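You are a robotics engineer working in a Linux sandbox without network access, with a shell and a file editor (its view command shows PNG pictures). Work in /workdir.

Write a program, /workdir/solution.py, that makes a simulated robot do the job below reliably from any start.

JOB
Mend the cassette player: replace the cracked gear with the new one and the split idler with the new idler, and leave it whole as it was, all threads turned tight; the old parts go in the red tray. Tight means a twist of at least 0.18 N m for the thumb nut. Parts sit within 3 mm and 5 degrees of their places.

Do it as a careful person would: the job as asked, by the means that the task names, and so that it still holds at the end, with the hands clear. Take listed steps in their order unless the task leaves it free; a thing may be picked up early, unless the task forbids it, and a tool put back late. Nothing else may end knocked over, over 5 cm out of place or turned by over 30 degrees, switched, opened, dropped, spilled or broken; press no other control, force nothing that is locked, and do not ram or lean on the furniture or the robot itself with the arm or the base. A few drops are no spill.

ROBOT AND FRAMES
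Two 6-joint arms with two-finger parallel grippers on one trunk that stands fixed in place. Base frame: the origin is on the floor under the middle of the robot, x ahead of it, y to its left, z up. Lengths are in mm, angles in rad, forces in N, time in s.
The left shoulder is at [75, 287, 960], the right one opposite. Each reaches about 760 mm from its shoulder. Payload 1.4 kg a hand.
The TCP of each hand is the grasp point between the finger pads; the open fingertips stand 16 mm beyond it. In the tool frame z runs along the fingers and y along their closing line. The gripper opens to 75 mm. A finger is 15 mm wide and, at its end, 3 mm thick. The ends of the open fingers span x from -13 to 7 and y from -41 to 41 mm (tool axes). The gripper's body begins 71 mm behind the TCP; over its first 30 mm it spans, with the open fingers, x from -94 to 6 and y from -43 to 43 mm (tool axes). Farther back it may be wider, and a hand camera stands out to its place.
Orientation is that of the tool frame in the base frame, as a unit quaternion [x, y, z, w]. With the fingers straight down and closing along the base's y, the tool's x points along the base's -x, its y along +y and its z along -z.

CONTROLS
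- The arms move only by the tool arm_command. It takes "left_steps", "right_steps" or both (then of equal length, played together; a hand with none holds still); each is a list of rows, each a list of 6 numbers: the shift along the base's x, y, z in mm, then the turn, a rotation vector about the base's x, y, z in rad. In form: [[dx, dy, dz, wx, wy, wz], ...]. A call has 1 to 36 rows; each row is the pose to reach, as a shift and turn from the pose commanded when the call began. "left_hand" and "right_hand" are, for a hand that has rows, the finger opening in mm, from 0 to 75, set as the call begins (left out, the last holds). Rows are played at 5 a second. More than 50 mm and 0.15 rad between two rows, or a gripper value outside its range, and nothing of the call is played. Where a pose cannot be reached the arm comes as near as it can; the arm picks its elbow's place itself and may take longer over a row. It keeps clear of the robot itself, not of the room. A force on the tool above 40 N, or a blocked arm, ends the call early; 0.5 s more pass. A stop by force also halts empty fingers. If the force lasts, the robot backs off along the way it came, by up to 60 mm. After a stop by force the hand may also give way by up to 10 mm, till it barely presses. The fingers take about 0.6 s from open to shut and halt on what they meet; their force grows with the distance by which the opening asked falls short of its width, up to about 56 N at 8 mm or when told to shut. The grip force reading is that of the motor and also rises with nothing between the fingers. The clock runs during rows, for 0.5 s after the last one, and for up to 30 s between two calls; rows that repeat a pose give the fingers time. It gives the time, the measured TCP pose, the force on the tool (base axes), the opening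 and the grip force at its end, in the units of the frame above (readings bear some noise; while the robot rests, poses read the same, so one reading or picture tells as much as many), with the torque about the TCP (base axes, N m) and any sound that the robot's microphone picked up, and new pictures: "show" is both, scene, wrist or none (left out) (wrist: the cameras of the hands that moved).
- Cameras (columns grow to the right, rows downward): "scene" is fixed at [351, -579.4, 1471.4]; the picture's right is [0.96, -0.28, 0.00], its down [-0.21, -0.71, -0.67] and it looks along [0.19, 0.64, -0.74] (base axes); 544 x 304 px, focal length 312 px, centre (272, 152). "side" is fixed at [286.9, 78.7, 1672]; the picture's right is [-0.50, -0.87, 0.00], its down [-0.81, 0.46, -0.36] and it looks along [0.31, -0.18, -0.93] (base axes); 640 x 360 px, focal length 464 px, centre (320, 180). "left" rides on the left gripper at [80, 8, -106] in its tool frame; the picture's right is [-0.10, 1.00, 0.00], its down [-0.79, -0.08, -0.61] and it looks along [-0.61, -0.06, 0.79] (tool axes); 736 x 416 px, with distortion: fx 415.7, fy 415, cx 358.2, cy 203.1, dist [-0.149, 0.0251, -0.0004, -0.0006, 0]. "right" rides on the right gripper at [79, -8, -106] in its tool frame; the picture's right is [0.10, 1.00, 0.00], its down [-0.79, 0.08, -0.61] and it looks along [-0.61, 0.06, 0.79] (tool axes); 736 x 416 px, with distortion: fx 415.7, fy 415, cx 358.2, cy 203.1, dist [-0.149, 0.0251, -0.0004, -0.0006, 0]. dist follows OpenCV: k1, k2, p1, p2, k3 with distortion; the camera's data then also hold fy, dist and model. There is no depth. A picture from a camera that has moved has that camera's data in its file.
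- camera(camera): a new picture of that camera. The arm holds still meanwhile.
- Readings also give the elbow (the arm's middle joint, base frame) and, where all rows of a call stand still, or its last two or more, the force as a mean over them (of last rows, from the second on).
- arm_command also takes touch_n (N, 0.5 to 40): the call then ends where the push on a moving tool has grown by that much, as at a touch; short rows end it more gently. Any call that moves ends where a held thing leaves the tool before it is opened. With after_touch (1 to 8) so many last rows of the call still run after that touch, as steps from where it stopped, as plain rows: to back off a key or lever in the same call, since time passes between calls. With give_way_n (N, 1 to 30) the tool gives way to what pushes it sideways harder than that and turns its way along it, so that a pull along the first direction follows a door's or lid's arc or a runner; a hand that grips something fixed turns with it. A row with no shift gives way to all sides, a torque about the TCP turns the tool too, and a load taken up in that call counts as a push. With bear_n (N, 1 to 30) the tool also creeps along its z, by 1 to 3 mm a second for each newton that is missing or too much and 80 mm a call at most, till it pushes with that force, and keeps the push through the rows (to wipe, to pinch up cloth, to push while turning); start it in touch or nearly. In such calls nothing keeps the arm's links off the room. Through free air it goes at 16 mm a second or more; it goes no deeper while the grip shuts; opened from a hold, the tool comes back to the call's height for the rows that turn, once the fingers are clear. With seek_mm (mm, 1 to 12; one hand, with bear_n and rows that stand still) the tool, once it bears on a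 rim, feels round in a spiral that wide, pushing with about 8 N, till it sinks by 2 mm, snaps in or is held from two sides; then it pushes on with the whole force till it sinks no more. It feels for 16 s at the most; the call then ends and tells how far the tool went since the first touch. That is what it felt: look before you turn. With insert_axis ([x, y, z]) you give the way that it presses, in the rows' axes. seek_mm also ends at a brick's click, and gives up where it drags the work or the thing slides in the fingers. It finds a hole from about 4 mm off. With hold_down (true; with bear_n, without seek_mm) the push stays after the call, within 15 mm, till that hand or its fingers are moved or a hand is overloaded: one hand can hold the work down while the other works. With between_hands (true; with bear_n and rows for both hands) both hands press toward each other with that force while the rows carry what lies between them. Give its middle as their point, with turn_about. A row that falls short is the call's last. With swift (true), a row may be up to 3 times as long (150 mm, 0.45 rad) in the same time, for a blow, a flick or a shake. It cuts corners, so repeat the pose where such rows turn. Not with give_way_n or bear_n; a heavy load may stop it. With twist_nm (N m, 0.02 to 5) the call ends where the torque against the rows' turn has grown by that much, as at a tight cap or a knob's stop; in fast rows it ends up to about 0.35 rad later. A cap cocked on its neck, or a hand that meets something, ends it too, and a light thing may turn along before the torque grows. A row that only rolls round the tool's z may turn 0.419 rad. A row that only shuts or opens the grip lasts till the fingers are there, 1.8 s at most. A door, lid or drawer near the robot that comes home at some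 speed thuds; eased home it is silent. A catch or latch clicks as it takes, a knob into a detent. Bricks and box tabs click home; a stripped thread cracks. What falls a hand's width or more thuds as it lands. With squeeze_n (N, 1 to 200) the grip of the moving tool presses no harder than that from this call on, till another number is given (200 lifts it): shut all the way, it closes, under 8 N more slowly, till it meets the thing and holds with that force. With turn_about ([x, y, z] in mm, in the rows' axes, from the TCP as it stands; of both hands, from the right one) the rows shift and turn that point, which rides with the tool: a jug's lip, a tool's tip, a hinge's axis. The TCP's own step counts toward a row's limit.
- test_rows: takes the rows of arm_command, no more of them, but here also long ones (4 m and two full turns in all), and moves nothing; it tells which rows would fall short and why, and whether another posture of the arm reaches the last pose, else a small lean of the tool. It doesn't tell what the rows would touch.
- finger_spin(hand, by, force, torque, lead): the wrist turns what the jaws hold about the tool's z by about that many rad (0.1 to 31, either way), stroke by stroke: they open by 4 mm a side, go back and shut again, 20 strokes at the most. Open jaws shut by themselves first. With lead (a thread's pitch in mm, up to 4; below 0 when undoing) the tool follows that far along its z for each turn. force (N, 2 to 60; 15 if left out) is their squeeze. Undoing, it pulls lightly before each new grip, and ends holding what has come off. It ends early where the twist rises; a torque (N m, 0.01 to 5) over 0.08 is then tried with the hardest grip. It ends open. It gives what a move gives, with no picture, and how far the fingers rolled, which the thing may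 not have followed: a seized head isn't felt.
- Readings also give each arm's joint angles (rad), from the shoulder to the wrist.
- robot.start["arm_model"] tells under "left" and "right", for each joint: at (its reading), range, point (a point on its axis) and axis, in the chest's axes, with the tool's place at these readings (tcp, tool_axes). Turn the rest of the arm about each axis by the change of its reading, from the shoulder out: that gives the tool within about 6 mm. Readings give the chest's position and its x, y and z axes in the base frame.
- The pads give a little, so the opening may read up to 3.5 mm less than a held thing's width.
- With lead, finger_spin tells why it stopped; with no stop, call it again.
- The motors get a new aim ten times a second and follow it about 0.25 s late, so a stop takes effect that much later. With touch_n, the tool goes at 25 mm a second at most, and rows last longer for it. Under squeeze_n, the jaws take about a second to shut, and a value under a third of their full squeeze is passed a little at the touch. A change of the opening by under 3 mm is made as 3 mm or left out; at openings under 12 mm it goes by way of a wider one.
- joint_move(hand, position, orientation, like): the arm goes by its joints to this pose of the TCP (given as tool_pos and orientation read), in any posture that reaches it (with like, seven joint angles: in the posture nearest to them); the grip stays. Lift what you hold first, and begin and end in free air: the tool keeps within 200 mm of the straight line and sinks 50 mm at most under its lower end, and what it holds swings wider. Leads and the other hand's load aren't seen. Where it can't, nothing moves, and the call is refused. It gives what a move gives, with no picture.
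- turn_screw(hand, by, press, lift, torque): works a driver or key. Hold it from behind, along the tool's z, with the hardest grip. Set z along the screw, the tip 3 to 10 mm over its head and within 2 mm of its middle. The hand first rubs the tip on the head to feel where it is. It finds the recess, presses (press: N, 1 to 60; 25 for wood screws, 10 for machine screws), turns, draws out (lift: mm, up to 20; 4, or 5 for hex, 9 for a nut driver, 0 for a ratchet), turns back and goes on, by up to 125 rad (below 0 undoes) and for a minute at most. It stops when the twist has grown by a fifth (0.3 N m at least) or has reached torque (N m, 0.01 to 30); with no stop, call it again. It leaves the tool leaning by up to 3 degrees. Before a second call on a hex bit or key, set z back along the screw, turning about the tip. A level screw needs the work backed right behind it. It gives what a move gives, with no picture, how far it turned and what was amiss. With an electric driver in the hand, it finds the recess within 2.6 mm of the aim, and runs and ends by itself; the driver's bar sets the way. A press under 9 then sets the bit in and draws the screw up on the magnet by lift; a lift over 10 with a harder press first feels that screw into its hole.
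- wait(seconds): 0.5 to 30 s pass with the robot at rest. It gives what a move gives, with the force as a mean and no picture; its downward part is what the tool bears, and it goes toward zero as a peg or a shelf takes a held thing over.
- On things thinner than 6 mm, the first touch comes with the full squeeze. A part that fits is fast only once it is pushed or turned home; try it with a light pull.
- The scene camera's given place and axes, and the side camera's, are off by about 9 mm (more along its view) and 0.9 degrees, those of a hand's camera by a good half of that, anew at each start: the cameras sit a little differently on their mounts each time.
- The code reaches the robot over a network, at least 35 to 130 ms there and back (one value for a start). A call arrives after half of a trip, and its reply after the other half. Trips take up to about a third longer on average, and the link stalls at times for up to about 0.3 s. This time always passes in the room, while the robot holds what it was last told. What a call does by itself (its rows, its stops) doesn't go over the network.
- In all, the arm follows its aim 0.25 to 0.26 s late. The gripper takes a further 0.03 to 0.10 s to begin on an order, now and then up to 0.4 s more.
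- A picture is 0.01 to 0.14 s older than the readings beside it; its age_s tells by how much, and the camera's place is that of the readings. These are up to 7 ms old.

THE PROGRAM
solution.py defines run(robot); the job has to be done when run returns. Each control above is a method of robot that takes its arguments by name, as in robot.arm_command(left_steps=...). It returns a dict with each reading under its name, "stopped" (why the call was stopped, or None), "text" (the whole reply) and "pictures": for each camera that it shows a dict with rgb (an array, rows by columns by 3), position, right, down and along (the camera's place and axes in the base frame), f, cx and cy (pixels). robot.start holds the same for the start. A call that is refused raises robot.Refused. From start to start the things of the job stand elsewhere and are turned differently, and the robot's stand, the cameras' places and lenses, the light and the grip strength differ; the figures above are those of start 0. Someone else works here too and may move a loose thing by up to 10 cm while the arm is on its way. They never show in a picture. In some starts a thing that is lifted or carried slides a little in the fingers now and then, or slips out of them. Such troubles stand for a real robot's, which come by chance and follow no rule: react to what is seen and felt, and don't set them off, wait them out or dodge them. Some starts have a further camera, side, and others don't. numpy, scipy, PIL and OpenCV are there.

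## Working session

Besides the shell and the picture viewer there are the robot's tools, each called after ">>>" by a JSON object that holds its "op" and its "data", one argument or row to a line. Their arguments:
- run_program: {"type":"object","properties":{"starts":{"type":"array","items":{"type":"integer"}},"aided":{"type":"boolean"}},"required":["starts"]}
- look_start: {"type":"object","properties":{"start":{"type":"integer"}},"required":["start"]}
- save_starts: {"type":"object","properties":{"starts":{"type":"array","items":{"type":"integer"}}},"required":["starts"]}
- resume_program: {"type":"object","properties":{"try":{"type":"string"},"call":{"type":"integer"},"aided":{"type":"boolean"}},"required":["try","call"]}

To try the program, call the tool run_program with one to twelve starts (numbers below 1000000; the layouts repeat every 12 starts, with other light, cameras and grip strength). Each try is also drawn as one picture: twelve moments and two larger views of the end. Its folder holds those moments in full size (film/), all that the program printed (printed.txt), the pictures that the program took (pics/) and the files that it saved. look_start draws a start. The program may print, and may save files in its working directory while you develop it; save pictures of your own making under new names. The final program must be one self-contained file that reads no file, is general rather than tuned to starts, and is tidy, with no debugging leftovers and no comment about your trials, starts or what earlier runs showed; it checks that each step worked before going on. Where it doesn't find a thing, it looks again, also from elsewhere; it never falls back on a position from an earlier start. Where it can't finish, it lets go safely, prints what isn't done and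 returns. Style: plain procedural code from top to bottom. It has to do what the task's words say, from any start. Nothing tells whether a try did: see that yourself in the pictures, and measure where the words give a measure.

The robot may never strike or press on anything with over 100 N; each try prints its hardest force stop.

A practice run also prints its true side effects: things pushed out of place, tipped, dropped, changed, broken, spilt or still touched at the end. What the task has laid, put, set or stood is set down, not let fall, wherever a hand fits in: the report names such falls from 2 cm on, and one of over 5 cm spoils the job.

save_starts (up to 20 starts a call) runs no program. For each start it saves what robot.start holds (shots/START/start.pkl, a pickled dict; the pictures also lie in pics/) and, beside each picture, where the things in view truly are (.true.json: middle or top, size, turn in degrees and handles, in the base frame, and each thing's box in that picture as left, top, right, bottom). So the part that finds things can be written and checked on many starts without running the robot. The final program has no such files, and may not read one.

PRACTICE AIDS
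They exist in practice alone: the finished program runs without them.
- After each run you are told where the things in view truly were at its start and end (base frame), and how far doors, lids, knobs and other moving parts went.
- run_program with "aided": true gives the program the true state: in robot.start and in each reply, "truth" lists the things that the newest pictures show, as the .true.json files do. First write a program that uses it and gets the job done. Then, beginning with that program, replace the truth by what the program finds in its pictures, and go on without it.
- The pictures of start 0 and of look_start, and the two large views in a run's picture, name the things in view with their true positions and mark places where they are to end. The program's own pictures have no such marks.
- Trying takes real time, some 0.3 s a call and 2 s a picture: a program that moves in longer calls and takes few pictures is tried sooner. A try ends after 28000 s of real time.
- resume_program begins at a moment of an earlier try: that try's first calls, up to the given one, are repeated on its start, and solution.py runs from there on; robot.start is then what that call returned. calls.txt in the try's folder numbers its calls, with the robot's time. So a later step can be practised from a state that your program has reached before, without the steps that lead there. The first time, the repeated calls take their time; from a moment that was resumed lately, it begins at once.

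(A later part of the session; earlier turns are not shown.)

```bash
cd /workdir; cat src2/b.py
```

```text
# ---------------------------------------------------------------- the arms

def read_tool(arm):
    reply = arm.job.reply
    return frame(reply[arm.side + '_tool_pos'], Rotation.from_quat(reply[arm.side + '_orientation']).as_rotvec())


def joints(arm):
    return np.array(arm.job.reply[arm.side + '_joint angles'])[JOINTS]


def width(arm):
    return arm.job.reply[arm.side + '_grip_width']


def new_arm(job, side):
    """An arm's model and state.

    span keeps the elbow bent and the wrist off its stops; fix corrects the six joint readings, the shoulder's pose and
    the tool's pose; mount is the camera's pose on the tool; player is the player's pose as this arm last saw it; goal
    is the commanded pose; held is the pose of the part in the hand, in the tool frame.
    """
    model = job.reply['arm_model'][side]
    axes, points, zero, span = (np.array(model[key], float)[JOINTS] for key in ('axis', 'point', 'at', 'range'))
    span[2, 0], span[3] = .55, .97 * span[3]
    arm = SimpleNamespace(job=job, side=side, axes=axes / np.linalg.norm(axes, axis=1, keepdims=True), points=points,
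                          zero=zero, span=span, chest=frame(job.reply['chest position']),
                          tool=frame(model['tcp'], Rotation.from_matrix(np.transpose(model['tool_axes'])).as_rotvec()),
                          fix=np.zeros(18), player=None, shut=False, part=None, held=None, out=True)
    arm.goal = read_tool(arm)
    pic = job.reply['pictures'][side]
    axes = np.array([pic['right'], pic['down'], pic['along']]).T
    given = inv(arm.goal) @ frame(pic['position'], Rotation.from_matrix(axes).as_rotvec())
    T, quality, _ = fit(pic, inv(given), lambda T: finger_edges(width(arm)), (5, 5, 7, .006, .006, .006), 40)
    log('mount %.2f' % quality)  # dev
    arm.mount = inv(T) if quality > .3 else given
    return arm


def forward(arm, q):
    """Tool pose and Jacobian of the arm's model at joint angles q."""
    T, ways, places = arm.chest, [], []
    for axis, point, angle in zip(arm.axes, arm.points, q - arm.zero):
        ways.append(T[:3, :3] @ axis)
        places.append(put(T, point))
        link = frame(turn=axis * angle)
        link[:3, 3] = point - link[:3, :3] @ point
        T = T @ link
    T = T @ arm.tool
    return T, np.c_[np.cross(ways, T[:3, 3] - places), ways].T


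def corrected(arm, q, fix):
    return frame(fix[6:9], fix[9:12]) @ forward(arm, q + fix[:6])[0] @ frame(fix[12:15], fix[15:])


def tool_pose(arm):
    """Where the tool truly is."""
    q = joints(arm)
    return corrected(arm, q, arm.fix) @ inv(forward(arm, q)[0]) @ read_tool(arm)


def joint_step(J, miss, damping):
    scale = np.repeat([1, 200], 3)
    J = J * scale[:, None]
    return J.T @ np.linalg.solve(J @ J.T + damping * np.eye(6), miss * scale)


def solve(arm, T, q=None):
    """Joint readings that truly bring the tool nearest to T, searched for from q on, and by how much they miss it."""
    goal = inv(frame(arm.fix[6:9], arm.fix[9:12])) @ T @ inv(frame(arm.fix[12:15], arm.fix[15:]))
    if q is None:
        q = np.array([np.arctan2(*(goal[1::-1, 3] - arm.points[0, 1::-1])) * arm.axes[0, 2], .7, 1.3, 1.1, 1.57, 0])
    for _ in range(40):
        q = np.clip(q, *arm.span.T)
        here, J = forward(arm, q + arm.fix[:6])
        miss = gap(here, goal)
        step = joint_step(J, miss, 9)
        step = joint_step(J * np.where(step > 0, q < arm.span[:, 1], q > arm.span[:, 0]), miss, 9)
        if np.abs(step).max() < 2e-4:
            break
        q = q + step * min(1, .6 / np.abs(step).max())
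    return np.clip(q, *arm.span.T), np.linalg.norm(miss * np.repeat([1, 200], 3))


def shoulder(arm):
    return put(frame(arm.fix[6:9], arm.fix[9:12]), [*arm.points[0, :2], TABLE + 100])[:2]


def bearing(arm, T):
    return np.arctan2(*(T[:2, 3] - shoulder(arm))[::-1])


def distance(arm, T):
    return np.linalg.norm(T[:2, 3] - shoulder(arm))


def nearest_arm(job, T):
    return min(job.arms, key=lambda arm: distance(arm, T))


def holders(job, part):
    return [arm for arm in job.arms if arm.part is part]


def reach_cost(arm, T):
    """Above zero where the arm falls short of T, is nearly stretched, or has its wrist near a stop."""
    q, miss = solve(arm, T)
    return miss + 30 * (max(0, .75 - q[2]) + max(0, abs(q[3]) - 1.4) + max(0, abs(q[5]) - 1.85))


# ---------------------------------------------------------------- moving

def play(arm, rows, opening=None, **options):
    """Play rows and keep track of the commanded pose. A lost part or a stop that was not asked for is a surprise."""
    job, rows = arm.job, np.array(rows, float)
    if opening is not None:
        options[arm.side + '_hand'], arm.shut = float(opening), opening == 0
    try:
        job.reply = job.robot.arm_command(**{arm.side + '_steps': np.round(rows, 5).tolist()}, **options)
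    except job.robot.Refused as refusal:
        log('REFUSED', refusal)  # dev
        raise Surprise('way') from refusal
    DEV.said()  # dev
    stopped = job.reply['stopped']
    if stopped or 'out of reach' in job.reply['text'] or 'now the measured' in job.reply['text']:
        arm.goal = read_tool(arm)
    else:
        arm.goal = shifted(arm.goal, rows[-1])
    if arm.part and width(arm) < arm.part.size - 6:
        raise Surprise('part')
    if stopped and not ('twist_nm' in options and 'torque' in stopped):
        raise Surprise('way')
    return job.reply


def lead(arm):
    """How far the command lies ahead of the tool; beyond the joints' friction it tells of a push."""
    return gap(read_tool(arm), arm.goal)


def straight(move, count):
    return np.arange(1, count + 1)[:, None] / count * move


def glide(arm, T, pace=20.0, gain=1.0):
    """Go straight toward T, by pace mm a row."""
    q = joints(arm)
    miss = (gap(tool_pose(arm), T).reshape(2, 3) @ frame(turn=arm.fix[9:12])[:3, :3]).ravel()
    truly, as_read = forward(arm, q + arm.fix[:6])[1], forward(arm, q)[1]
    move = gain * (miss + (as_read - truly) @ joint_step(truly, miss, 25))
    count = np.ceil(max(np.linalg.norm(move[:3]) / pace, np.linalg.norm(move[3:]) / .1))
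    play(arm, straight(move, int(np.clip(count, 1, 36))))


def sweep(arm, poses, **options):
    """Follow a path of poses that begins where the tool is."""
    q, path = joints(arm), []
    for T in poses:
        q = solve(arm, T, q)[0]
        path.append(forward(arm, q)[0] @ inv(corrected(arm, q, arm.fix)) @ T)
    return play(arm, [gap(path[0], T) for T in path[1:]], **options)


def travel(arm, T, opening=None):
    """Go to T through free air by turning the joints evenly."""
    start, end = joints(arm), solve(arm, T)[0]
    legs = int(np.abs(end - start).max() / 1.8) + 1
    for stop in np.linspace(start, end, legs + 1)[1:]:
        for count in range(1, 37):
            path = [forward(arm, q)[0] for q in np.linspace(joints(arm), stop, count + 1)]
            rows = np.array([gap(path[0], pose) for pose in path])
            steps = np.diff(rows, axis=0)
            if np.linalg.norm(steps[:, :3], axis=1).max() < 35 and np.linalg.norm(steps[:, 3:], axis=1).max() < .14:
                break
        play(arm, rows[1:], opening)
    if np.linalg.norm(lead(arm)[:3]) > 14: log('BIG LEAD', lead(arm) * DEG)  # dev


def settle(arm, T, within, tries=6, points=((0, 0, 16),)):
    """Correct for the soft joints until points of the tool frame are where T puts them, or the hand is held up."""
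    for _ in range(tries):
        here = tool_pose(arm)
        miss = put(T, points) - put(here, points)
        if lead(arm)[2] < -14 or np.linalg.norm(lead(arm)[:2]) > 20:
            log('SETTLE blocked', lead(arm))  # dev
            return
        if (np.linalg.norm(miss[:, :2], axis=1).max() < within and abs(miss[:, 2].mean()) < max(2, 1.5 * within)
                and np.linalg.norm(gap(here, T)[3:]) < .025):
            return
        glide(arm, T, gain=.7)


def touch_down(arm, T, depth):
    """Step down over T until the hand stops following; False if it gets depth below T without a touch."""
    stalls = 0
    for _ in range(25):
        height = tool_pose(arm)[2, 3]
        if height <= T[2, 3] - depth:
            DEV.flush()  # dev
            return False
        glide(arm, raised(blend(tool_pose(arm), raised(T, height - T[2, 3]), .5), -4), 2.1)
        stalls = stalls + 1 if height - tool_pose(arm)[2, 3] < 1.2 else 0
        DEV.steps.append('%.1f/%.0f' % (height - tool_pose(arm)[2, 3], lead(arm)[2]))  # dev
        if stalls > 1 and lead(arm)[2] < -10.5:
            break
    DEV.flush()  # dev
    return True


def relax(arm, upward=1.0):
    """Take the command back to where the tool is, so that it pushes no more."""
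    move = [0, 0, upward, 0, 0, 0] - lead(arm)
    play(arm, straight(move, int(max(np.linalg.norm(move[:3]) / 6, np.linalg.norm(move[3:]) / .1)) + 1))


def high(T):
    return raised(T, max(CLEAR - T[2, 3], 15))


def rise(arm):
    """Go up to the travelling height, as straight as the arm can."""
    glide(arm, corrected(arm, solve(arm, high(tool_pose(arm)), joints(arm))[0], arm.fix), 12)


def fingers(arm, opening, **options):
    play(arm, np.zeros((1, 6)), opening, **options)


def home(arm):
    if arm.out:
        travel(arm, down([290, 1.15 * arm.points[0, 1], 960], 0), 0)
    arm.out = False


def use(arm):
    """Only one arm at a time is out over the table."""
    for other in arm.job.arms:
        if other is not arm:
            home(other)
    arm.out = True
    arm.job.busy = arm


# ---------------------------------------------------------------- looking

def snap(arm):
    """A view: the hand camera's picture, its true pose, and the pixels that the fingers hide."""
    pic = play(arm, np.zeros((2, 6)), show='wrist')['pictures'][arm.side]
    DEV.keep(arm, pic)  # dev
    return SimpleNamespace(pic=pic, cam=tool_pose(arm) @ arm.mount, hidden=finger_mask(pic, arm.mount, width(arm)))


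def past_load(arm, view):
    return without(view, tool_pose(arm) @ arm.held, arm.part.solids, 15) if arm.part else view


def look_at(arm, target, turn, pitch, away):
    """View of a point from about that far away, with the hand turned and tilted so against the arm's direction."""
    use(arm)
    way = bearing(arm, frame(target))
    options = []
    for lean in np.arange(0, .65, .08):
        T = frame(turn=lean * np.array([np.sin(way), -np.cos(way), 0])) @ down((0, 0, 0), way + turn, pitch)
        cam = T @ arm.mount
        ray = cam[:3, :3] @ [0, -.18, 1]
        far = max(away, (target[2] - cam[2, 3] - CLEAR - 45 * bool(arm.part)) / ray[2])
        options.append(frame(target - cam[:3, 3] - far * ray) @ T)
    travel(arm, min(options, key=lambda T: max(reach_cost(arm, T), .5)), 0)
    return past_load(arm, snap(arm))


def see_player(arm, view, doubted=None):
    view, solids = past_load(arm, view), player_solids(arm.job, doubted)
    T, quality, _ = fit_solids(view, solids, arm.player, (4, 4, 3, .01, .01, .02), 12)
    if quality < .6:
        other, better, _ = fit_solids(view, solids, arm.player, (12, 12, 4, .02, .02, .06), 40)
        if better > quality + .03:
            T, quality = other, better
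    DEV.draw('player %.2f' % quality)  # dev
    log('   look %.2f' % quality, gap(arm.player, T) * DEG)  # dev
    if quality < .42:
        raise Surprise('player')
    arm.player = T


def look(arm):
    """A view of the player from close by, which also corrects where this arm has it."""
    view = snap(arm)
    see_player(arm, view)
    return view


def see_part(view, part, guess, spread, reaches=(10, 30)):
    T, quality = fit_loose(view, part, guess, spread, reaches)
    if quality < .42:
        part.wrong.append(spine(part, guess).mean(0))
        raise Surprise('part')
    return T


def a_hole_off(view, part, T):
    """Whether the part is the bridge bar and fits the picture clearly better one hole farther along than at T."""
    if not part.along:
        return False
    back, here, on = (fit_part(view, part, T @ frame([x, 0, 0]), FLAT, [10])[1] for x in (-65, 0, 65))
    log('   holes %.2f %.2f %.2f' % (back, here, on))  # dev
    return max(back, on) > max(here + .08, .65)


def see_lie(view, nut):
    """Note how a loose nut lies; it is a surprise if that is not as was thought."""
    def best(lie, yaws, bonus=0.0):
        fits = [fit_loose(view, shape_nut(nut, lie), spun(nut.place, yaw), LYING) for yaw in yaws]
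        T, quality = max(fits, key=lambda f: f[1])
        return quality + bonus, lie, T

    thought = nut.lie
    options = [best('upright', [0]), best('neck up', [0], .12)]
    if options[0][0] < .77:
        options.append(best('on edge', np.arange(12) * np.pi / 6, .05))
    quality, lie, T = max(options, key=lambda option: option[0])
    log('   lie', [(o[1], '%.2f' % o[0]) for o in options])  # dev
    if quality < .55:
        shape_nut(nut, thought).wrong.append(spine(nut, nut.place).mean(0))
        raise Surprise('part')
    shape_nut(nut, lie).place = T
    if lie != thought:
        raise Surprise('lie')


def see_held(arm, view):
    T, quality = fit_part(view, arm.part, tool_pose(arm) @ arm.held, IN_HAND, (6, 16), 0)
    if quality > .45:
        arm.held = inv(tool_pose(arm)) @ T


def sits(arm, part):
    """Look whether the part sits on its pin or stud, and note how far up a nut is."""
    view = snap(arm)
    see_player(arm, view, part)
    seat = arm.player @ part.seat
    T, quality = fit_part(view, part, raised(seat, part.up), PINNED, (6, 14))
    x, y, up = (inv(seat) @ T)[:3, 3]
    near = np.hypot(x, y) < 2 and -3 < up < 3 + THREAD * part.threaded
    part.fitted = quality > .5 and near and not a_hole_off(view, part, T)
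    part.up = np.clip(up, 0, THREAD) if part.fitted and part.threaded else 0.0
    log('   sits', part.fitted, '%.2f up %.1f' % (quality, up))  # dev
    return part.fitted


# ---------------------------------------------------------------- calibration and the map of the table

def find_player(arm):
    """Pose of the player and its information matrix, searching from several places."""
    job = arm.job
    places = [np.array([480, y, TABLE + PLATE]) for y in (-40, 80, -140)]
    if job.player is not None:
        places.insert(0, put(job.player, [-35, 0, PLATE]))
    for turn in (0, .6, -.6):
        for place in places:
            view = look_at(arm, place, turn, .1, 330)
            for guess in spot_player(view, place):
                T, quality, information = fit_solids(view, player_solids(job), guess, ROUGHLY, 24)
                DEV.draw('find player %.2f' % quality)  # dev
                log('find player %.2f' % quality)  # dev
                if quality > .55:
                    return T, information
    raise Trouble('the cassette player was not found')


def place_player(job, T):
    job.player = level(T)
    for arm in job.arms:
        arm.player = job.player


def on_tool(arm, T):
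    """Joint readings and the pose T as seen from the tool, which stay true when the calibration changes."""
    return joints(arm), inv(corrected(arm, joints(arm), arm.fix)) @ T


def calibrate(arm, sightings):
    """Choose the arm's corrections so that all its sightings put the player in one place."""
    prior = np.repeat([.05, .05, 25, .03, 1.5, .01], 3)
    noise = np.diag(np.square([1, 1, .7, .003, .003, .003]))
    floor = np.diag(np.repeat([.01, 100], 3))
    roots = [np.linalg.cholesky(inv(inv(information + floor) + noise)).T for _, _, information in sightings]

    def misses(fix):
        errors = [gap(np.eye(4), inv(corrected(arm, q, fix) @ seen) @ arm.job.player) for q, seen, _ in sightings]
        return np.concatenate([root @ error for root, error in zip(roots, errors)] + [fix / prior])

    arm.fix = least_squares(misses, arm.fix, x_scale=prior, max_nfev=12).x
    DEV.res = np.linalg.norm(misses(arm.fix)[:-18].reshape(-1, 6), axis=1)  # dev


def survey(arm):
    """Calibrate the arm on views of the player from all round, then view its side of the table; gives the views."""
    job = arm.job
    T, information = find_player(arm)
    if job.player is None:
        place_player(job, T)
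    sightings, views = [(*on_tool(arm, T), information)], []
    calibrate(arm, sightings)
    for turn, pitch, away in ((0, .4, 230), (.9, 0, 300), (1.5, 0, 220), (0, 0, 220), (-.9, 0, 300), (-1.5, 0, 220)):
        view = look_at(arm, put(job.player, [-25, 0, 45]), turn, pitch, away)
        views.append((view, *on_tool(arm, view.cam)))
        T, quality, information = fit_solids(view, player_solids(job), job.player, ROUGHLY, 24)
        DEV.draw('survey %.2f' % quality)  # dev
        log('survey %.2f/%.0f' % (quality, np.linalg.norm(gap(job.player, T)[:3])))  # dev
        if quality > .45:
            sightings.append((*on_tool(arm, T), information))
            calibrate(arm, sightings)
    log('fix', DEV.res, np.degrees(arm.fix[:6]), arm.fix[6:9], np.degrees(arm.fix[9:12]))  # dev
    if len(sightings) < 5:
        raise Surprise('player')
    for view, q, cam in views:
        view.cam = corrected(arm, q, arm.fix) @ cam
    side = np.sign(arm.points[0, 1])
    return [view for view, _, _ in views] + [look_at(arm, np.array([470, y * side, TABLE]), turn * side, -.1, 380)
                                             for y, turn in ((200, 0), (330, 0), (330, .8), (330, -.8))]


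def find_tray(job, name, arm=None):
    """Look for a tray where it was last seen, then all over the table; an arm that is given does all the looking."""
    places = [job.trays[name].pose[:2, 3]] if name in job.trays else []
    for place in places + [(x, y) for y in (-300, -120, 120, 300) for x in (420, 560)]:
        target = np.array([*place, TABLE])
        views = [look_at(arm or nearest_arm(job, frame(target)), target, turn, -.1, 380) for turn in (0, .8, -.8)]
        if tray := spot_tray(views, name):
            return tray
    raise Trouble(f'the {name} tray was not found')


def map_table(job, views):
    """Note the trays, the near edge of the green mat, and everything else that lies about."""
    for name in TRAYS:
        job.trays[name] = spot_tray(views, name) or find_tray(job, name)
    rgb, points = mosaic(views, (450, 0, TABLE), (360, 600))
    green = coloured(rgb, 'green')
    pieces = [p for p in patches(green, points) if len(p) > 150 and box_distance(job.player, BODY, p).min() < 50]
    if not pieces:
        raise Trouble('no free place on the table was found')
    mat = np.vstack(pieces)
    job.mat = rectangle(mat)[0]
    log('mat', [len(p) for p in pieces], rectangle(mat)[1], job.mat[:2, 3])  # dev
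    turn = (heading(job.mat) + np.pi / 4) % (np.pi / 2) - np.pi / 4
    job.inward = np.array([np.cos(turn), np.sin(turn)])
    job.edge = np.percentile(mat @ job.inward, .3)
    bare = (np.abs(hues(rgb)[..., :2]).max(-1) < .11) & (rgb.sum(-1) > np.median(rgb[green].sum(-1)))
    clutter = np.vstack([patch for patch in patches(~green & ~bare, points) if len(patch) > 60])[::3]
    beyond = [box_distance(tray.pose, tray.box, clutter) - 35 for tray in job.trays.values()]
    beyond += [box_distance(job.player, BODY, clutter) - 50, inland(job, clutter) - 5]
    job.clutter = np.vstack([clutter[np.min(beyond, 0) > 0], [[1e4, 0]]])


def inland(job, points):
    return points[:, :2] @ job.inward - job.edge


def elbow_room(job, points):
    """Distance from the trays and from the things that are no part of the job."""
    return np.min([cKDTree(job.clutter).query(points[:, :2])[0]]
                  + [box_distance(tray.pose, tray.box, points) for tray in job.trays.values()], 0)


def support(job, T):
    """Height of what a part would lie on there."""
    boxes = [(job.player, CASE, PLATE), (job.player, KEYS, 26)] + [(t.pose, t.box, 4) for t in job.trays.values()]
    return TABLE + next((height for pose, box, height in boxes if box_distance(pose, box, T[:2, 3])[0] < 0), 0)


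def lies_flat(job, part):
    """Whether a loose part lies flat on the table or in a tray."""
    return support(job, part.place) < TABLE + 10 and part.place[2, 3] < TABLE + 10 and part.place[2, 2] > .99


def room_at(job, part, points, tray=None):
    """Room that is left around a part if it is laid at each of the points, on the table or in a tray."""
    others = [p for p in other_parts(job, part) if not p.fitted]
    limits = [cKDTree(spine(p, p.place)[:, :2]).query(points)[0] - p.size / 2 for p in others]
    if tray:
        limits += [-box_distance(tray.pose, tray.box, points) - 8]
    else:
        limits += [elbow_room(job, points), box_distance(job.player, BODY, points), inland(job, points) + 5,
                   520 - np.linalg.norm(points - job.mat[:2, 3], axis=1)]
    return np.min(limits, 0) - part.size / 2


def table_grid(step):
    return np.mgrid[220:700:step, -600:600:step].reshape(2, -1).T.astype(float)


def free_spot(job, part, arms, tray=None):
    """A pose for the part, on the table or in a tray, with room around it and in easy reach of those arms."""
    spots = table_grid(6)
    far = np.array([np.linalg.norm(spots - shoulder(arm), axis=1) for arm in arms])
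    effort = (np.maximum(0, far - 430) ** 2 / 200 + np.maximum(0, 300 - far) / 2).sum(0)
    effort += .05 * np.linalg.norm(spots - job.player[:2, 3], axis=1)
    spots, effort = spots[far.max(0) < 640], effort[far.max(0) < 640]
    options = []
    for yaw in np.arange(0, np.pi, np.pi / 8) if part.along else [0]:
        ends = spine(part, frame(turn=[0, 0, yaw]))[::2, :2]
        room = np.min([room_at(job, part, spots + end, tray) for end in ends], 0)
        cost = effort * (.3 if tray else 1) + np.maximum(0, 35 - room) ** 2 / 15 + 30 * np.maximum(0, 7 - room)
        options.append((cost.min(), frame([*spots[cost.argmin()], TABLE + (4 if tray else 0)], [0, 0, yaw])))
        DEV.room[cost.min()] = room[cost.argmin()]  # dev
    DEV.spot(part, arms, *min(options, key=lambda option: option[0]))  # dev
    return min(options, key=lambda option: option[0])[1]


def work_place(job):
    """The nearest free pose of the player at which upright hands reach all its works."""
    def farthest(T):
        outer, inner = (T @ nut.seat for nut in job.nuts)
        return max(distance(job.right, outer), distance(job.right, T), min(distance(arm, inner) for arm in job.arms))

    def off_mat(T):
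        return -inland(job, put(T, [[x, y, 0] for x in CASE[:2] for y in CASE[2:]])).min()

    def cost(T):
        move = gap(start, T)
        effort = np.linalg.norm(move[:2]) + 110 * abs(move[5])
        return effort + 6 * max(0, farthest(T) - REACH) + 2.5 * max(0, off_mat(T) - 10)

    def room(T):
        return elbow_room(job, box_rim(T, BODY)).min()

    start = job.player
    if farthest(start) < REACH + 9:
        return start
    options = [frame([x, y, 0]) @ spun(start, turn)
               for x in range(-220, 30, 10) for y in range(-150, 60, 10) for turn in np.arange(-.9, .91, .1)]
    least = min(12, room(start) - 2)
    for T in sorted(options, key=cost):
        if off_mat(T) < 45 and room(T) > 12 and all(room(blend(start, T, share)) > least for share in (.3, .6)):
            log('work place', farthest(start), farthest(T), off_mat(T), room(T))  # dev
            return T
    return start


def look_alikes(job, part):
    """The tops of the other round things."""
    others = [p for p in other_parts(job, part) if not p.along]
    return [put(job.player, MOTOR)] + [spine(p, job.player @ p.seat if p.fitted else p.place)[0] for p in others]


def pick_out(job, views, part, centre):
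    """Pose of a loose part near centre, or None.

    Other things and places that deceived thrice don't count, and what is partly hidden counts less.
    """
    def distinct(view, T):
        if part.along:
            return np.median(box_distance(job.player, KEYS, spine(part, T))) > 10
        rays = np.array(look_alikes(job, part) + part.wrong[:-2]) - view.cam[:3, 3]
        aside = np.cross(rays / np.linalg.norm(rays, axis=1, keepdims=True), spine(part, T)[0] - view.cam[:3, 3])
        return np.linalg.norm(aside, axis=1).min() > 14

    def possible(view, poses):
        return [level(T, support(job, T)) for T in poses if abs(support(job, T) - T[2, 3]) < 10 and distinct(view, T)]

    found = [(None, .58)]
    for view in views:
        for place in ([*centre[:2], TABLE + 2], [*centre[:2], TABLE + PLATE - 1]):
            fits = [fit_loose(view, part, T, (4, 4, 2, .004, .004, .05), (6, 14))
                    for T in possible(view, spot_part(view, part, place, 180))[:6]]
            found += [(T, quality * min(1, in_sight(view, part, T) + .15)) for T, quality in fits
                      if (shows_holes if part.along else distinct)(view, T)]
            if part.threaded:
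                found += [(T, .62) for T in possible(view, spot_brass(view, job.player, place, 220))
                          if np.linalg.norm(job.clutter - T[:2, 3], axis=1).min() > 15]
    log('pick out', part.name, [('%.2f' % q, T[:3, 3]) for T, q in sorted(found[1:], key=lambda f: -f[1])[:3]])  # dev
    return max(found, key=lambda f: f[1])[0]


def pick_leaning(job, views, part, centre, lowest):
    """Pose of a loose part near centre and above the height lowest that all the views agree on, at any tilt; or None."""
    if part.along:
        guesses = [T for view in views for up in (5, 20, 38, 50, 62)
                   for T in spot_part(view, part, [*centre[:2], TABLE + up], 90)[:2]]
    else:
        guesses = spot_leaning(views, part, centre)[:30]
    found = [(None, .62)]
    for T in guesses:
        qualities = []
        for view, spread in zip(views * 2, np.repeat([LEANING, np.divide(LEANING, 3)], len(views), 0)):
            T, quality = fit_part(view, part, T, spread, [10])
            qualities.append(quality)
        others = np.array(look_alikes(job, part) + part.wrong[:-2]) - spine(part, T).mean(0)
        if T[2, 2] > .3 and T[2, 3] > lowest and np.linalg.norm(others, axis=1).min() > 10:
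            found.append((T, np.mean(qualities[-len(views):])))
    log('perched', part.name, [('%.2f' % q, T[:3, 3], '%.0f' % np.degrees(np.arccos(T[2, 2]))) for T, q in sorted(found[1:], key=lambda f: -f[1])[:4]])  # dev
    return max(found, key=lambda f: f[1])[0]


def finds(job, part, last):
    """Yield what each look for a loose part gives: first from close by on the player, then ever farther from last."""
    if box_distance(job.player, CASE, last)[0] < 0:
        arm, views, target = nearest_arm(job, frame([*last, 0])), [], np.array([*last, TABLE + 55])
        for turn in (0, 1.1, -1.1):
            views.append(look_at(arm, target, turn, 0, 220))
            see_player(arm, views[-1])
            views[-1].cam = job.player @ inv(arm.player) @ views[-1].cam
        yield pick_leaning(job, views, part, target, TABLE + PLATE - 3)
    for shift in ((0, 0), (-110, 0), (110, 0), (0, 200), (0, -200), (150, 200), (150, -200), (0, 400), (0, -400)):
        views, target = [], np.array([*(last + shift), TABLE])
        for turn in (0, .9, -.9):
            views.append(look_at(nearest_arm(job, frame(target)), target, turn, -.1, 340))
            yield pick_out(job, views[-1:], part, target)
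        yield pick_leaning(job, views, part, target, TABLE - 5)


def search(job, part, last):
    """Pose of a loose part that is no longer at its last pose."""
    part.astray = True
    if part.threaded:
        shape_nut(part, 'upright')
    for T in finds(job, part, last[:2, 3]):
        if T is not None:
            return T if np.cos(heading(T) - heading(last)) > 0 else spun(T, np.pi)
    raise Trouble(f'the {part.name} was not found')
```

```bash
cd /workdir; for d in runs/053_start237 runs/055_start249 runs/058_start*; do echo "--- $d"; grep -E "shift|drag|down |SURPRISE|stopped" $d/log.txt | tail -16 | cut -c1-220; done; awk 'length>120 && !/# dev$/ {print FILENAME": "FNR": "length}' src2/a.py src2/b.py src2/c.py
```

```text
--- runs/053_start237
 108 #49   drag [-18.7 -13.   -0.4  -0.6  -1.2   6.7] lead [12.   8.4 48.9  3.4 -3.7 -0.8] up 1.8 q2 1.23 [([466.0, -119.0, 777.0], -95.0, 1)]
 111 #50   drag [ 6.7  1.8 -2.8 -0.5 -3.   0.4] lead [16.5  9.9 46.1  4.1 -5.1 -0.4] up 4.2 q2 1.36 [([437.0, -135.0, 780.0], -89.0, 3)]
 114 #50   down 0.9 [ 2.2  2.   4.2  0.4 -0.1 -0. ] [([436.0, -136.0, 777.0], -89.0, 1)]
 734 #129 SURPRISE part tip [-340.2   81.8   49.2] ax [-0.  0.] yaw 106 q2 0.90 q5 0.56 w 55.9 F [-0.7, -0.3, 0.1] Mz 0.0 lead [-0.8 -0.6 -3.2  0.1  0.3 -0.1] [('gear', [581.0, 141.0, 748.0], -90.0, 0), ('cracked gear', 
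1363 #231 SAID stopped in row 22 (right hand): the torque grew by the amount asked; the commanded pose is now the measured one
1376 #233 SAID stopped in row 3 (right hand): the torque grew by the amount asked; the commanded pose is now the measured one
1644 #269 SAID stopped in row 21 (right hand): the torque grew by the amount asked; the commanded pose is now the measured one
1655 #271 SAID stopped in row 3 (right hand): the torque grew by the amount asked; the commanded pose is now the measured one
1665 #273 shift right 3.141592653589793 0.30000000000000004 1.8025022397933805 [ 56.2  35.    0.    0.    0.  -14.1]
1687 #276   drag [ 68.7  41.7  -2.3  -0.2  -3.2 -14.4] lead [12.7  4.5 33.8  1.3 -3.3 -1.3] up 4.1 q2 1.49 [([424.0, -141.0, 779.0], -88.0, 2)]
1690 #277   drag [55.4 29.1 -5.1 -1.1 -5.6 -8.4] lead [25.7  9.9 29.7  2.3 -6.7 -1.3] up 7.2 q2 1.24 [([441.0, -131.0, 783.0], -94.0, 5)]
1693 #278   drag [36.5 19.9 -4.7 -1.4 -4.8 -4.3] lead [27.4 11.4 29.7  2.9 -6.9 -0.5] up 7.1 q2 1.06 [([461.0, -122.0, 782.0], -98.0, 5)]
1696 #279   drag [21.  11.  -5.4 -1.6 -5.1 -1.7] lead [29.8 12.6 28.5  3.4 -8.  -0.4] up 7.9 q2 0.79 [([477.0, -114.0, 782.0], -101.0, 5)]
1700 #280   drag [-9.6  0.4 15.7  0.9 -4.1 -0.5] lead [17.2  8.4 50.9  3.1 -5.8 -0.2] up -14.3 q2 0.31 [([523.0, -97.0, 776.0], -102.0, 0)]
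1702 #280   down -0.8 [-14.7  -8.  -11.1  -1.9   4.2  -0.8] [([521.0, -97.0, 776.0], -102.0, 0)]
1706 #281 SURPRISE player tip [-21.3  -3.1 109.9] ax [-16.2   1.8] yaw -178 q2 0.62 q5 -1.02 w 40.3 F [-15.7, -7.5, -2.4] Mz 0.05 lead [-4.8  6.1 -4.7  0.3  1.8 -1.2] []
--- runs/055_start249
1571 #484 SAID stopped in row 3 (right hand): the torque grew by the amount asked; the commanded pose is now the measured one
1846 #520 SAID stopped in row 22 (right hand): the torque grew by the amount asked; the commanded pose is now the measured one
1858 #522 SAID stopped in row 4 (right hand): the torque grew by the amount asked; the commanded pose is now the measured one
1867 #524 shift right 3.141592653589793 0.30000000000000004 1.802818193454669 [ 51.1  35.3   0.    0.    0.  -14.2]
1886 #527   drag [ 68.2  41.9  -2.3  -0.6  -3.  -14.1] lead [14.1  5.  34.6  1.4 -3.8 -0.4] up 4.1 q2 1.48 [([425.0, -142.0, 780.0], -88.0, 3)]
1889 #528   drag [51.4 29.3 -3.7 -1.3 -4.3 -7.9] lead [23.6  9.9 32.   2.6 -6.2  0.1] up 5.9 q2 1.24 [([445.0, -131.0, 781.0], -95.0, 4)]
1892 #529   drag [34.  19.9 -4.  -1.5 -4.4 -4.1] lead [27.  12.6 31.2  3.2 -7.2  0.4] up 6.3 q2 1.02 [([465.0, -122.0, 781.0], -98.0, 5)]
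1896 #530   drag [17.1 10.8 -4.3 -1.6 -4.  -1.4] lead [28.5 14.1 30.5  3.7 -7.6  0.7] up 6.8 q2 0.76 [([482.0, -115.0, 781.0], -101.0, 4)]
1901 #531   drag [-13.7  -1.5  -4.3  -0.7  -1.5  -1.9] lead [ 9.7  3.8  4.8  1.  -2.5  0. ] up 6.9 q2 0.38 [([504.0, -106.0, 779.0], -101.0, 2)]
1904 #532   drag [-22.   -6.8 -15.7  -2.1   2.7  -1.6] lead [-6.5 -0.9 -5.9 -0.9  2.1 -1.2] up 19.5 q2 0.74 [([500.0, -106.0, 776.0], -101.0, 0)]
1909 #533   drag [21.7  8.2 -2.4 -0.8 -1.6  1.3] lead [ 9.8  5.4 16.6  1.  -2.7 -0.3] up 5.3 q2 1.01 [([480.0, -110.0, 778.0], -104.0, 2)]
1912 #534   drag [ 3.2 -1.4 -6.9 -0.8 -2.3  0.8] lead [11.7  4.2 12.1  1.1 -3.3  0.5] up 9.7 q2 0.69 [([496.0, -102.0, 782.0], -103.0, 2)]
1914 #534   down 6.0 [ 3.2  1.6  4.4  0.2 -1.  -0. ] [([494.0, -102.0, 779.0], -103.0, 3)]
1917 #535 SURPRISE player tip [-28.4 -11.7  66.9] ax [-10.9  -5.7] yaw 179 q2 0.34 q5 -0.96 w 39.6 F [8.4, 3.2, -1.3] Mz 0.02 lead [ 4.8  2.4 10.8  0.6 -2.   0. ] []
1922 #535 SAID stops so far: 1 | stopped in row 7 (right hand): the arm was blocked; the commanded pose is now the measured one
1922 #535 SURPRISE way tip [ 32.7 -84.  162.5] ax [-6.6  8.6] yaw 127 q2 1.33 q5 -0.06 w 0.0 F [-5.4, -2.2, -1.7] Mz 0.02 lead [0. 0. 0. 0. 0. 0.] []
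--- runs/058_start249
1867 #524 shift right 3.141592653589793 0.30000000000000004 1.802818193454669 [ 51.1  35.3   0.    0.    0.  -14.2]
1886 #527   drag [ 72.5  42.2  -4.1  -0.4  -3.8 -14. ] lead [17.   6.7 38.2  1.6 -4.8 -0.3] up 6.1 q2 1.47 [([421.0, -143.0, 781.0], -88.0, 4)]
1889 #528   drag [49.  28.5 -3.9 -1.1 -3.9 -9.3] lead [19.6  8.6 37.7  2.1 -5.5 -0.6] up 6.3 q2 1.25 [([447.0, -131.0, 781.0], -93.0, 4)]
1892 #529   drag [28.9 16.7 -4.2 -1.5 -4.1 -4. ] lead [23.  11.  36.9  2.6 -6.4  0.1] up 6.8 q2 1.00 [([470.0, -120.0, 781.0], -99.0, 4)]
1896 #530   drag [ 1.1  2.2 -3.7 -1.9 -2.3 -0.3] lead [17.9  9.3 37.1  2.6 -5.5  0.6] up 6.8 q2 0.66 [([497.0, -107.0, 780.0], -102.0, 3)]
1898 #530   down 2.0 [ 4.3  1.6  5.4  0.8 -0.8 -0.1] [([495.0, -107.0, 776.0], -102.0, 0)]
src2/a.py: 523: 123
src2/a.py: 525: 125
src2/b.py: 581: 121
```

```bash
cd /workdir; for d in runs/055_start* runs/053_start*; do echo "--- $d"; grep -E " shift " $d/log.txt | cut -c1-150; grep -E "drag" $d/log.txt | awk '{for(i=1;i<=NF;i++) if($i=="q2") printf "%s ", $(i+1)} END{print ""}'; done
```

```text
--- runs/055_start240
  74 #46 shift right 3.141592653589793 0.30000000000000004 1.8552385749018316 [-70.   20.    0.    0.    0.   11.5]
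1.04 1.21 1.29 
--- runs/055_start241
  75 #37 shift right 3.141592653589793 0.30000000000000004 1.8023967822337221 [-100.    0.    0.    0.    0.   -0.]
1707 #302 shift right 3.141592653589793 0.20000000000000004 1.2130174635846682 [86.9  2.1  0.   0.   0.   0.2]
1.04 1.25 1.47 1.58 1.62 1.40 1.19 0.92 0.70 
--- runs/055_start242
  74 #45 shift right 0 0.0 0.0004782673786600867 [-30. -30.   0.   0.   0.  -0.]
1.16 1.39 1.44 
--- runs/055_start243
  76 #41 shift right 0 0.0 0.0008684043174724825 [-70. -10.   0.   0.   0.  -0.]
1702 #279 shift right 0 0.0 0.000533812410087564 [51.2  9.4  0.   0.   0.  -0.1]
0.97 1.25 1.39 1.54 1.32 1.10 0.93 
--- runs/055_start244
  75 #44 shift right 3.141592653589793 0.0 0.0005072120125895964 [-20. -10.   0.   0.   0.  -0.]
1.03 1.15 1.23 
--- runs/055_start245
  75 #40 shift right 3.141592653589793 0.0 0.04080877342741305 [-20.  -20.    0.    0.    0.    5.7]
1657 #294 shift right 3.141592653589793 0.0 0.02969386406859156 [ 9.5  8.8  0.   0.   0.  -3. ]
0.86 1.14 1.18 1.20 1.04 0.90 
--- runs/055_start246
  76 #44 shift left 0 0.30000000000000004 1.824533231274297 [-130.   -80.     0.     0.     0.   -28.7]
1857 #982 shift left 0 0.30000000000000004 1.8175653624456507 [113.9  67.3   0.    0.    0.   24.9]
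0.91 1.03 1.12 1.18 1.23 1.25 1.43 1.33 1.24 1.13 1.00 0.87 0.69 
--- runs/055_start247
  73 #51 shift left 0 0.20000000000000004 1.2058762684280513 [-70. -40.   0.   0.   0.  -0.]
2238 #1135 shift left 0 0.1 0.7177907347860146 [52.3 28.3  0.   0.   0.  -0.1]
0.87 1.01 1.11 1.16 1.17 1.00 0.76 0.56 
--- runs/055_start248
  72 #45 shift left 0 0.20000000000000004 1.2056234401986576 [-130.  -20.    0.    0.    0.   -0.]
1627 #342 shift left 0 0.1 0.6514492702096425 [109.4  14.8   0.    0.    0.    0. ]
1.09 1.32 1.48 1.60 1.63 1.65 1.47 1.31 1.13 0.93 0.75 
--- runs/055_start249
  76 #45 shift right 3.141592653589793 0.4 2.406417518932887 [-60.  -40.    0.    0.    0.   17.2]
1867 #524 shift right 3.141592653589793 0.30000000000000004 1.802818193454669 [ 51.1  35.3   0.    0.    0.  -14.2]
0.97 1.20 1.38 1.31 1.48 1.24 1.02 0.76 0.38 0.74 1.01 0.69 
--- runs/055_start250
  78 #41 shift right 3.141592653589793 0.0 0.030596049102177537 [-20.   0.   0.   0.   0.  -0.]
1.11 1.16 
--- runs/055_start251

--- runs/053_start228
  75 #41 shift right 3.141592653589793 0.30000000000000004 1.8462443256869134 [-60.   40.    0.    0.    0.   11.5]
1736 #328 shift right 3.141592653589793 0.20000000000000004 1.2196424204475764 [ 52.2 -31.4   0.    0.    0.   -9.1]
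1.03 1.11 1.15 1.11 1.17 0.95 0.69 0.56 
--- runs/053_start229
  76 #38 shift right 3.141592653589793 0.30000000000000004 1.8024364064205665 [-100.    0.    0.    0.    0.   -0.]
1661 #460 shift right 3.141592653589793 0.20000000000000004 1.2178912353272529 [81.4  1.8  0.   0.   0.  -0.1]
1.07 1.28 1.47 1.55 1.58 1.39 1.15 0.85 
--- runs/053_start230
  74 #45 shift right 0 0.0 0.0004990543341971983 [-30. -30.   0.   0.   0.  -0.]
1756 #289 shift right 0 0.0 0.0004030546783827826 [14.9 15.   0.   0.   0.  -0.3]
1.14 1.38 1.44 1.44 1.24 1.04 0.92 
--- runs/053_start231
  75 #37 shift right 0 0.0 0.0009422577596505113 [-70. -10.   0.   0.   0.  -0.]
1693 #292 shift right 0 0.0 0.000548291854349155 [52.9 11.   0.   0.   0.   0. ]
0.94 1.25 1.43 1.53 1.31 1.13 0.92 1.00 
--- runs/053_start232
  76 #44 shift right 3.141592653589793 0.0 0.027087127293915852 [-20. -10.   0.   0.   0.  -0.]
1.01 1.15 1.18 
--- runs/053_start233
  75 #40 shift right 3.141592653589793 0.0 0.06886881957491217 [-40. -10.   0.   0.   0.  -0.]
0.91 1.21 
--- runs/053_start234
  75 #43 shift left 0 0.30000000000000004 1.821474565825454 [-130.   -80.     0.     0.     0.   -28.7]
1680 #599 shift left 0 0.30000000000000004 1.8176778699039984 [119.2  69.9   0.    0.    0.   26.2]
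0.93 1.02 1.14 1.20 1.24 1.26 1.28 1.46 1.36 1.25 1.17 1.06 0.92 0.79 0.72 0.71 
--- runs/053_start235
  73 #49 shift left 0 0.20000000000000004 1.2044176647427662 [-70. -40.   0.   0.   0.  -0.]
1702 #310 shift left 0 0.1 0.7145143408993434 [52.  27.5  0.   0.   0.   0.2]
0.90 1.06 1.11 1.14 1.20 0.98 0.80 
--- runs/053_start236
  85 #44 shift left 0 0.20000000000000004 1.2053218865906412 [-140.  -20.    0.    0.    0.   -0.]
1607 #254 shift left 0 0.1 0.6016642825063925 [119.   14.6   0.    0.    0.   -0.2]
1.08 1.29 1.46 1.60 1.67 1.70 1.53 1.37 1.19 1.00 0.81 
--- runs/053_start237
  77 #45 shift right 3.141592653589793 0.4 2.406827760378564 [-60.  -40.    0.    0.    0.   17.2]
1665 #273 shift right 3.141592653589793 0.30000000000000004 1.8025022397933805 [ 56.2  35.    0.    0.    0.  -14.1]
0.99 1.23 1.36 1.49 1.24 1.06 0.79 0.31 
--- runs/053_start238
  76 #44 shift right 3.141592653589793 0.0 0.03442782403570467 [-20.   0.   0.   0.   0.  -0.]
1.10 1.16 
--- runs/053_start239
```

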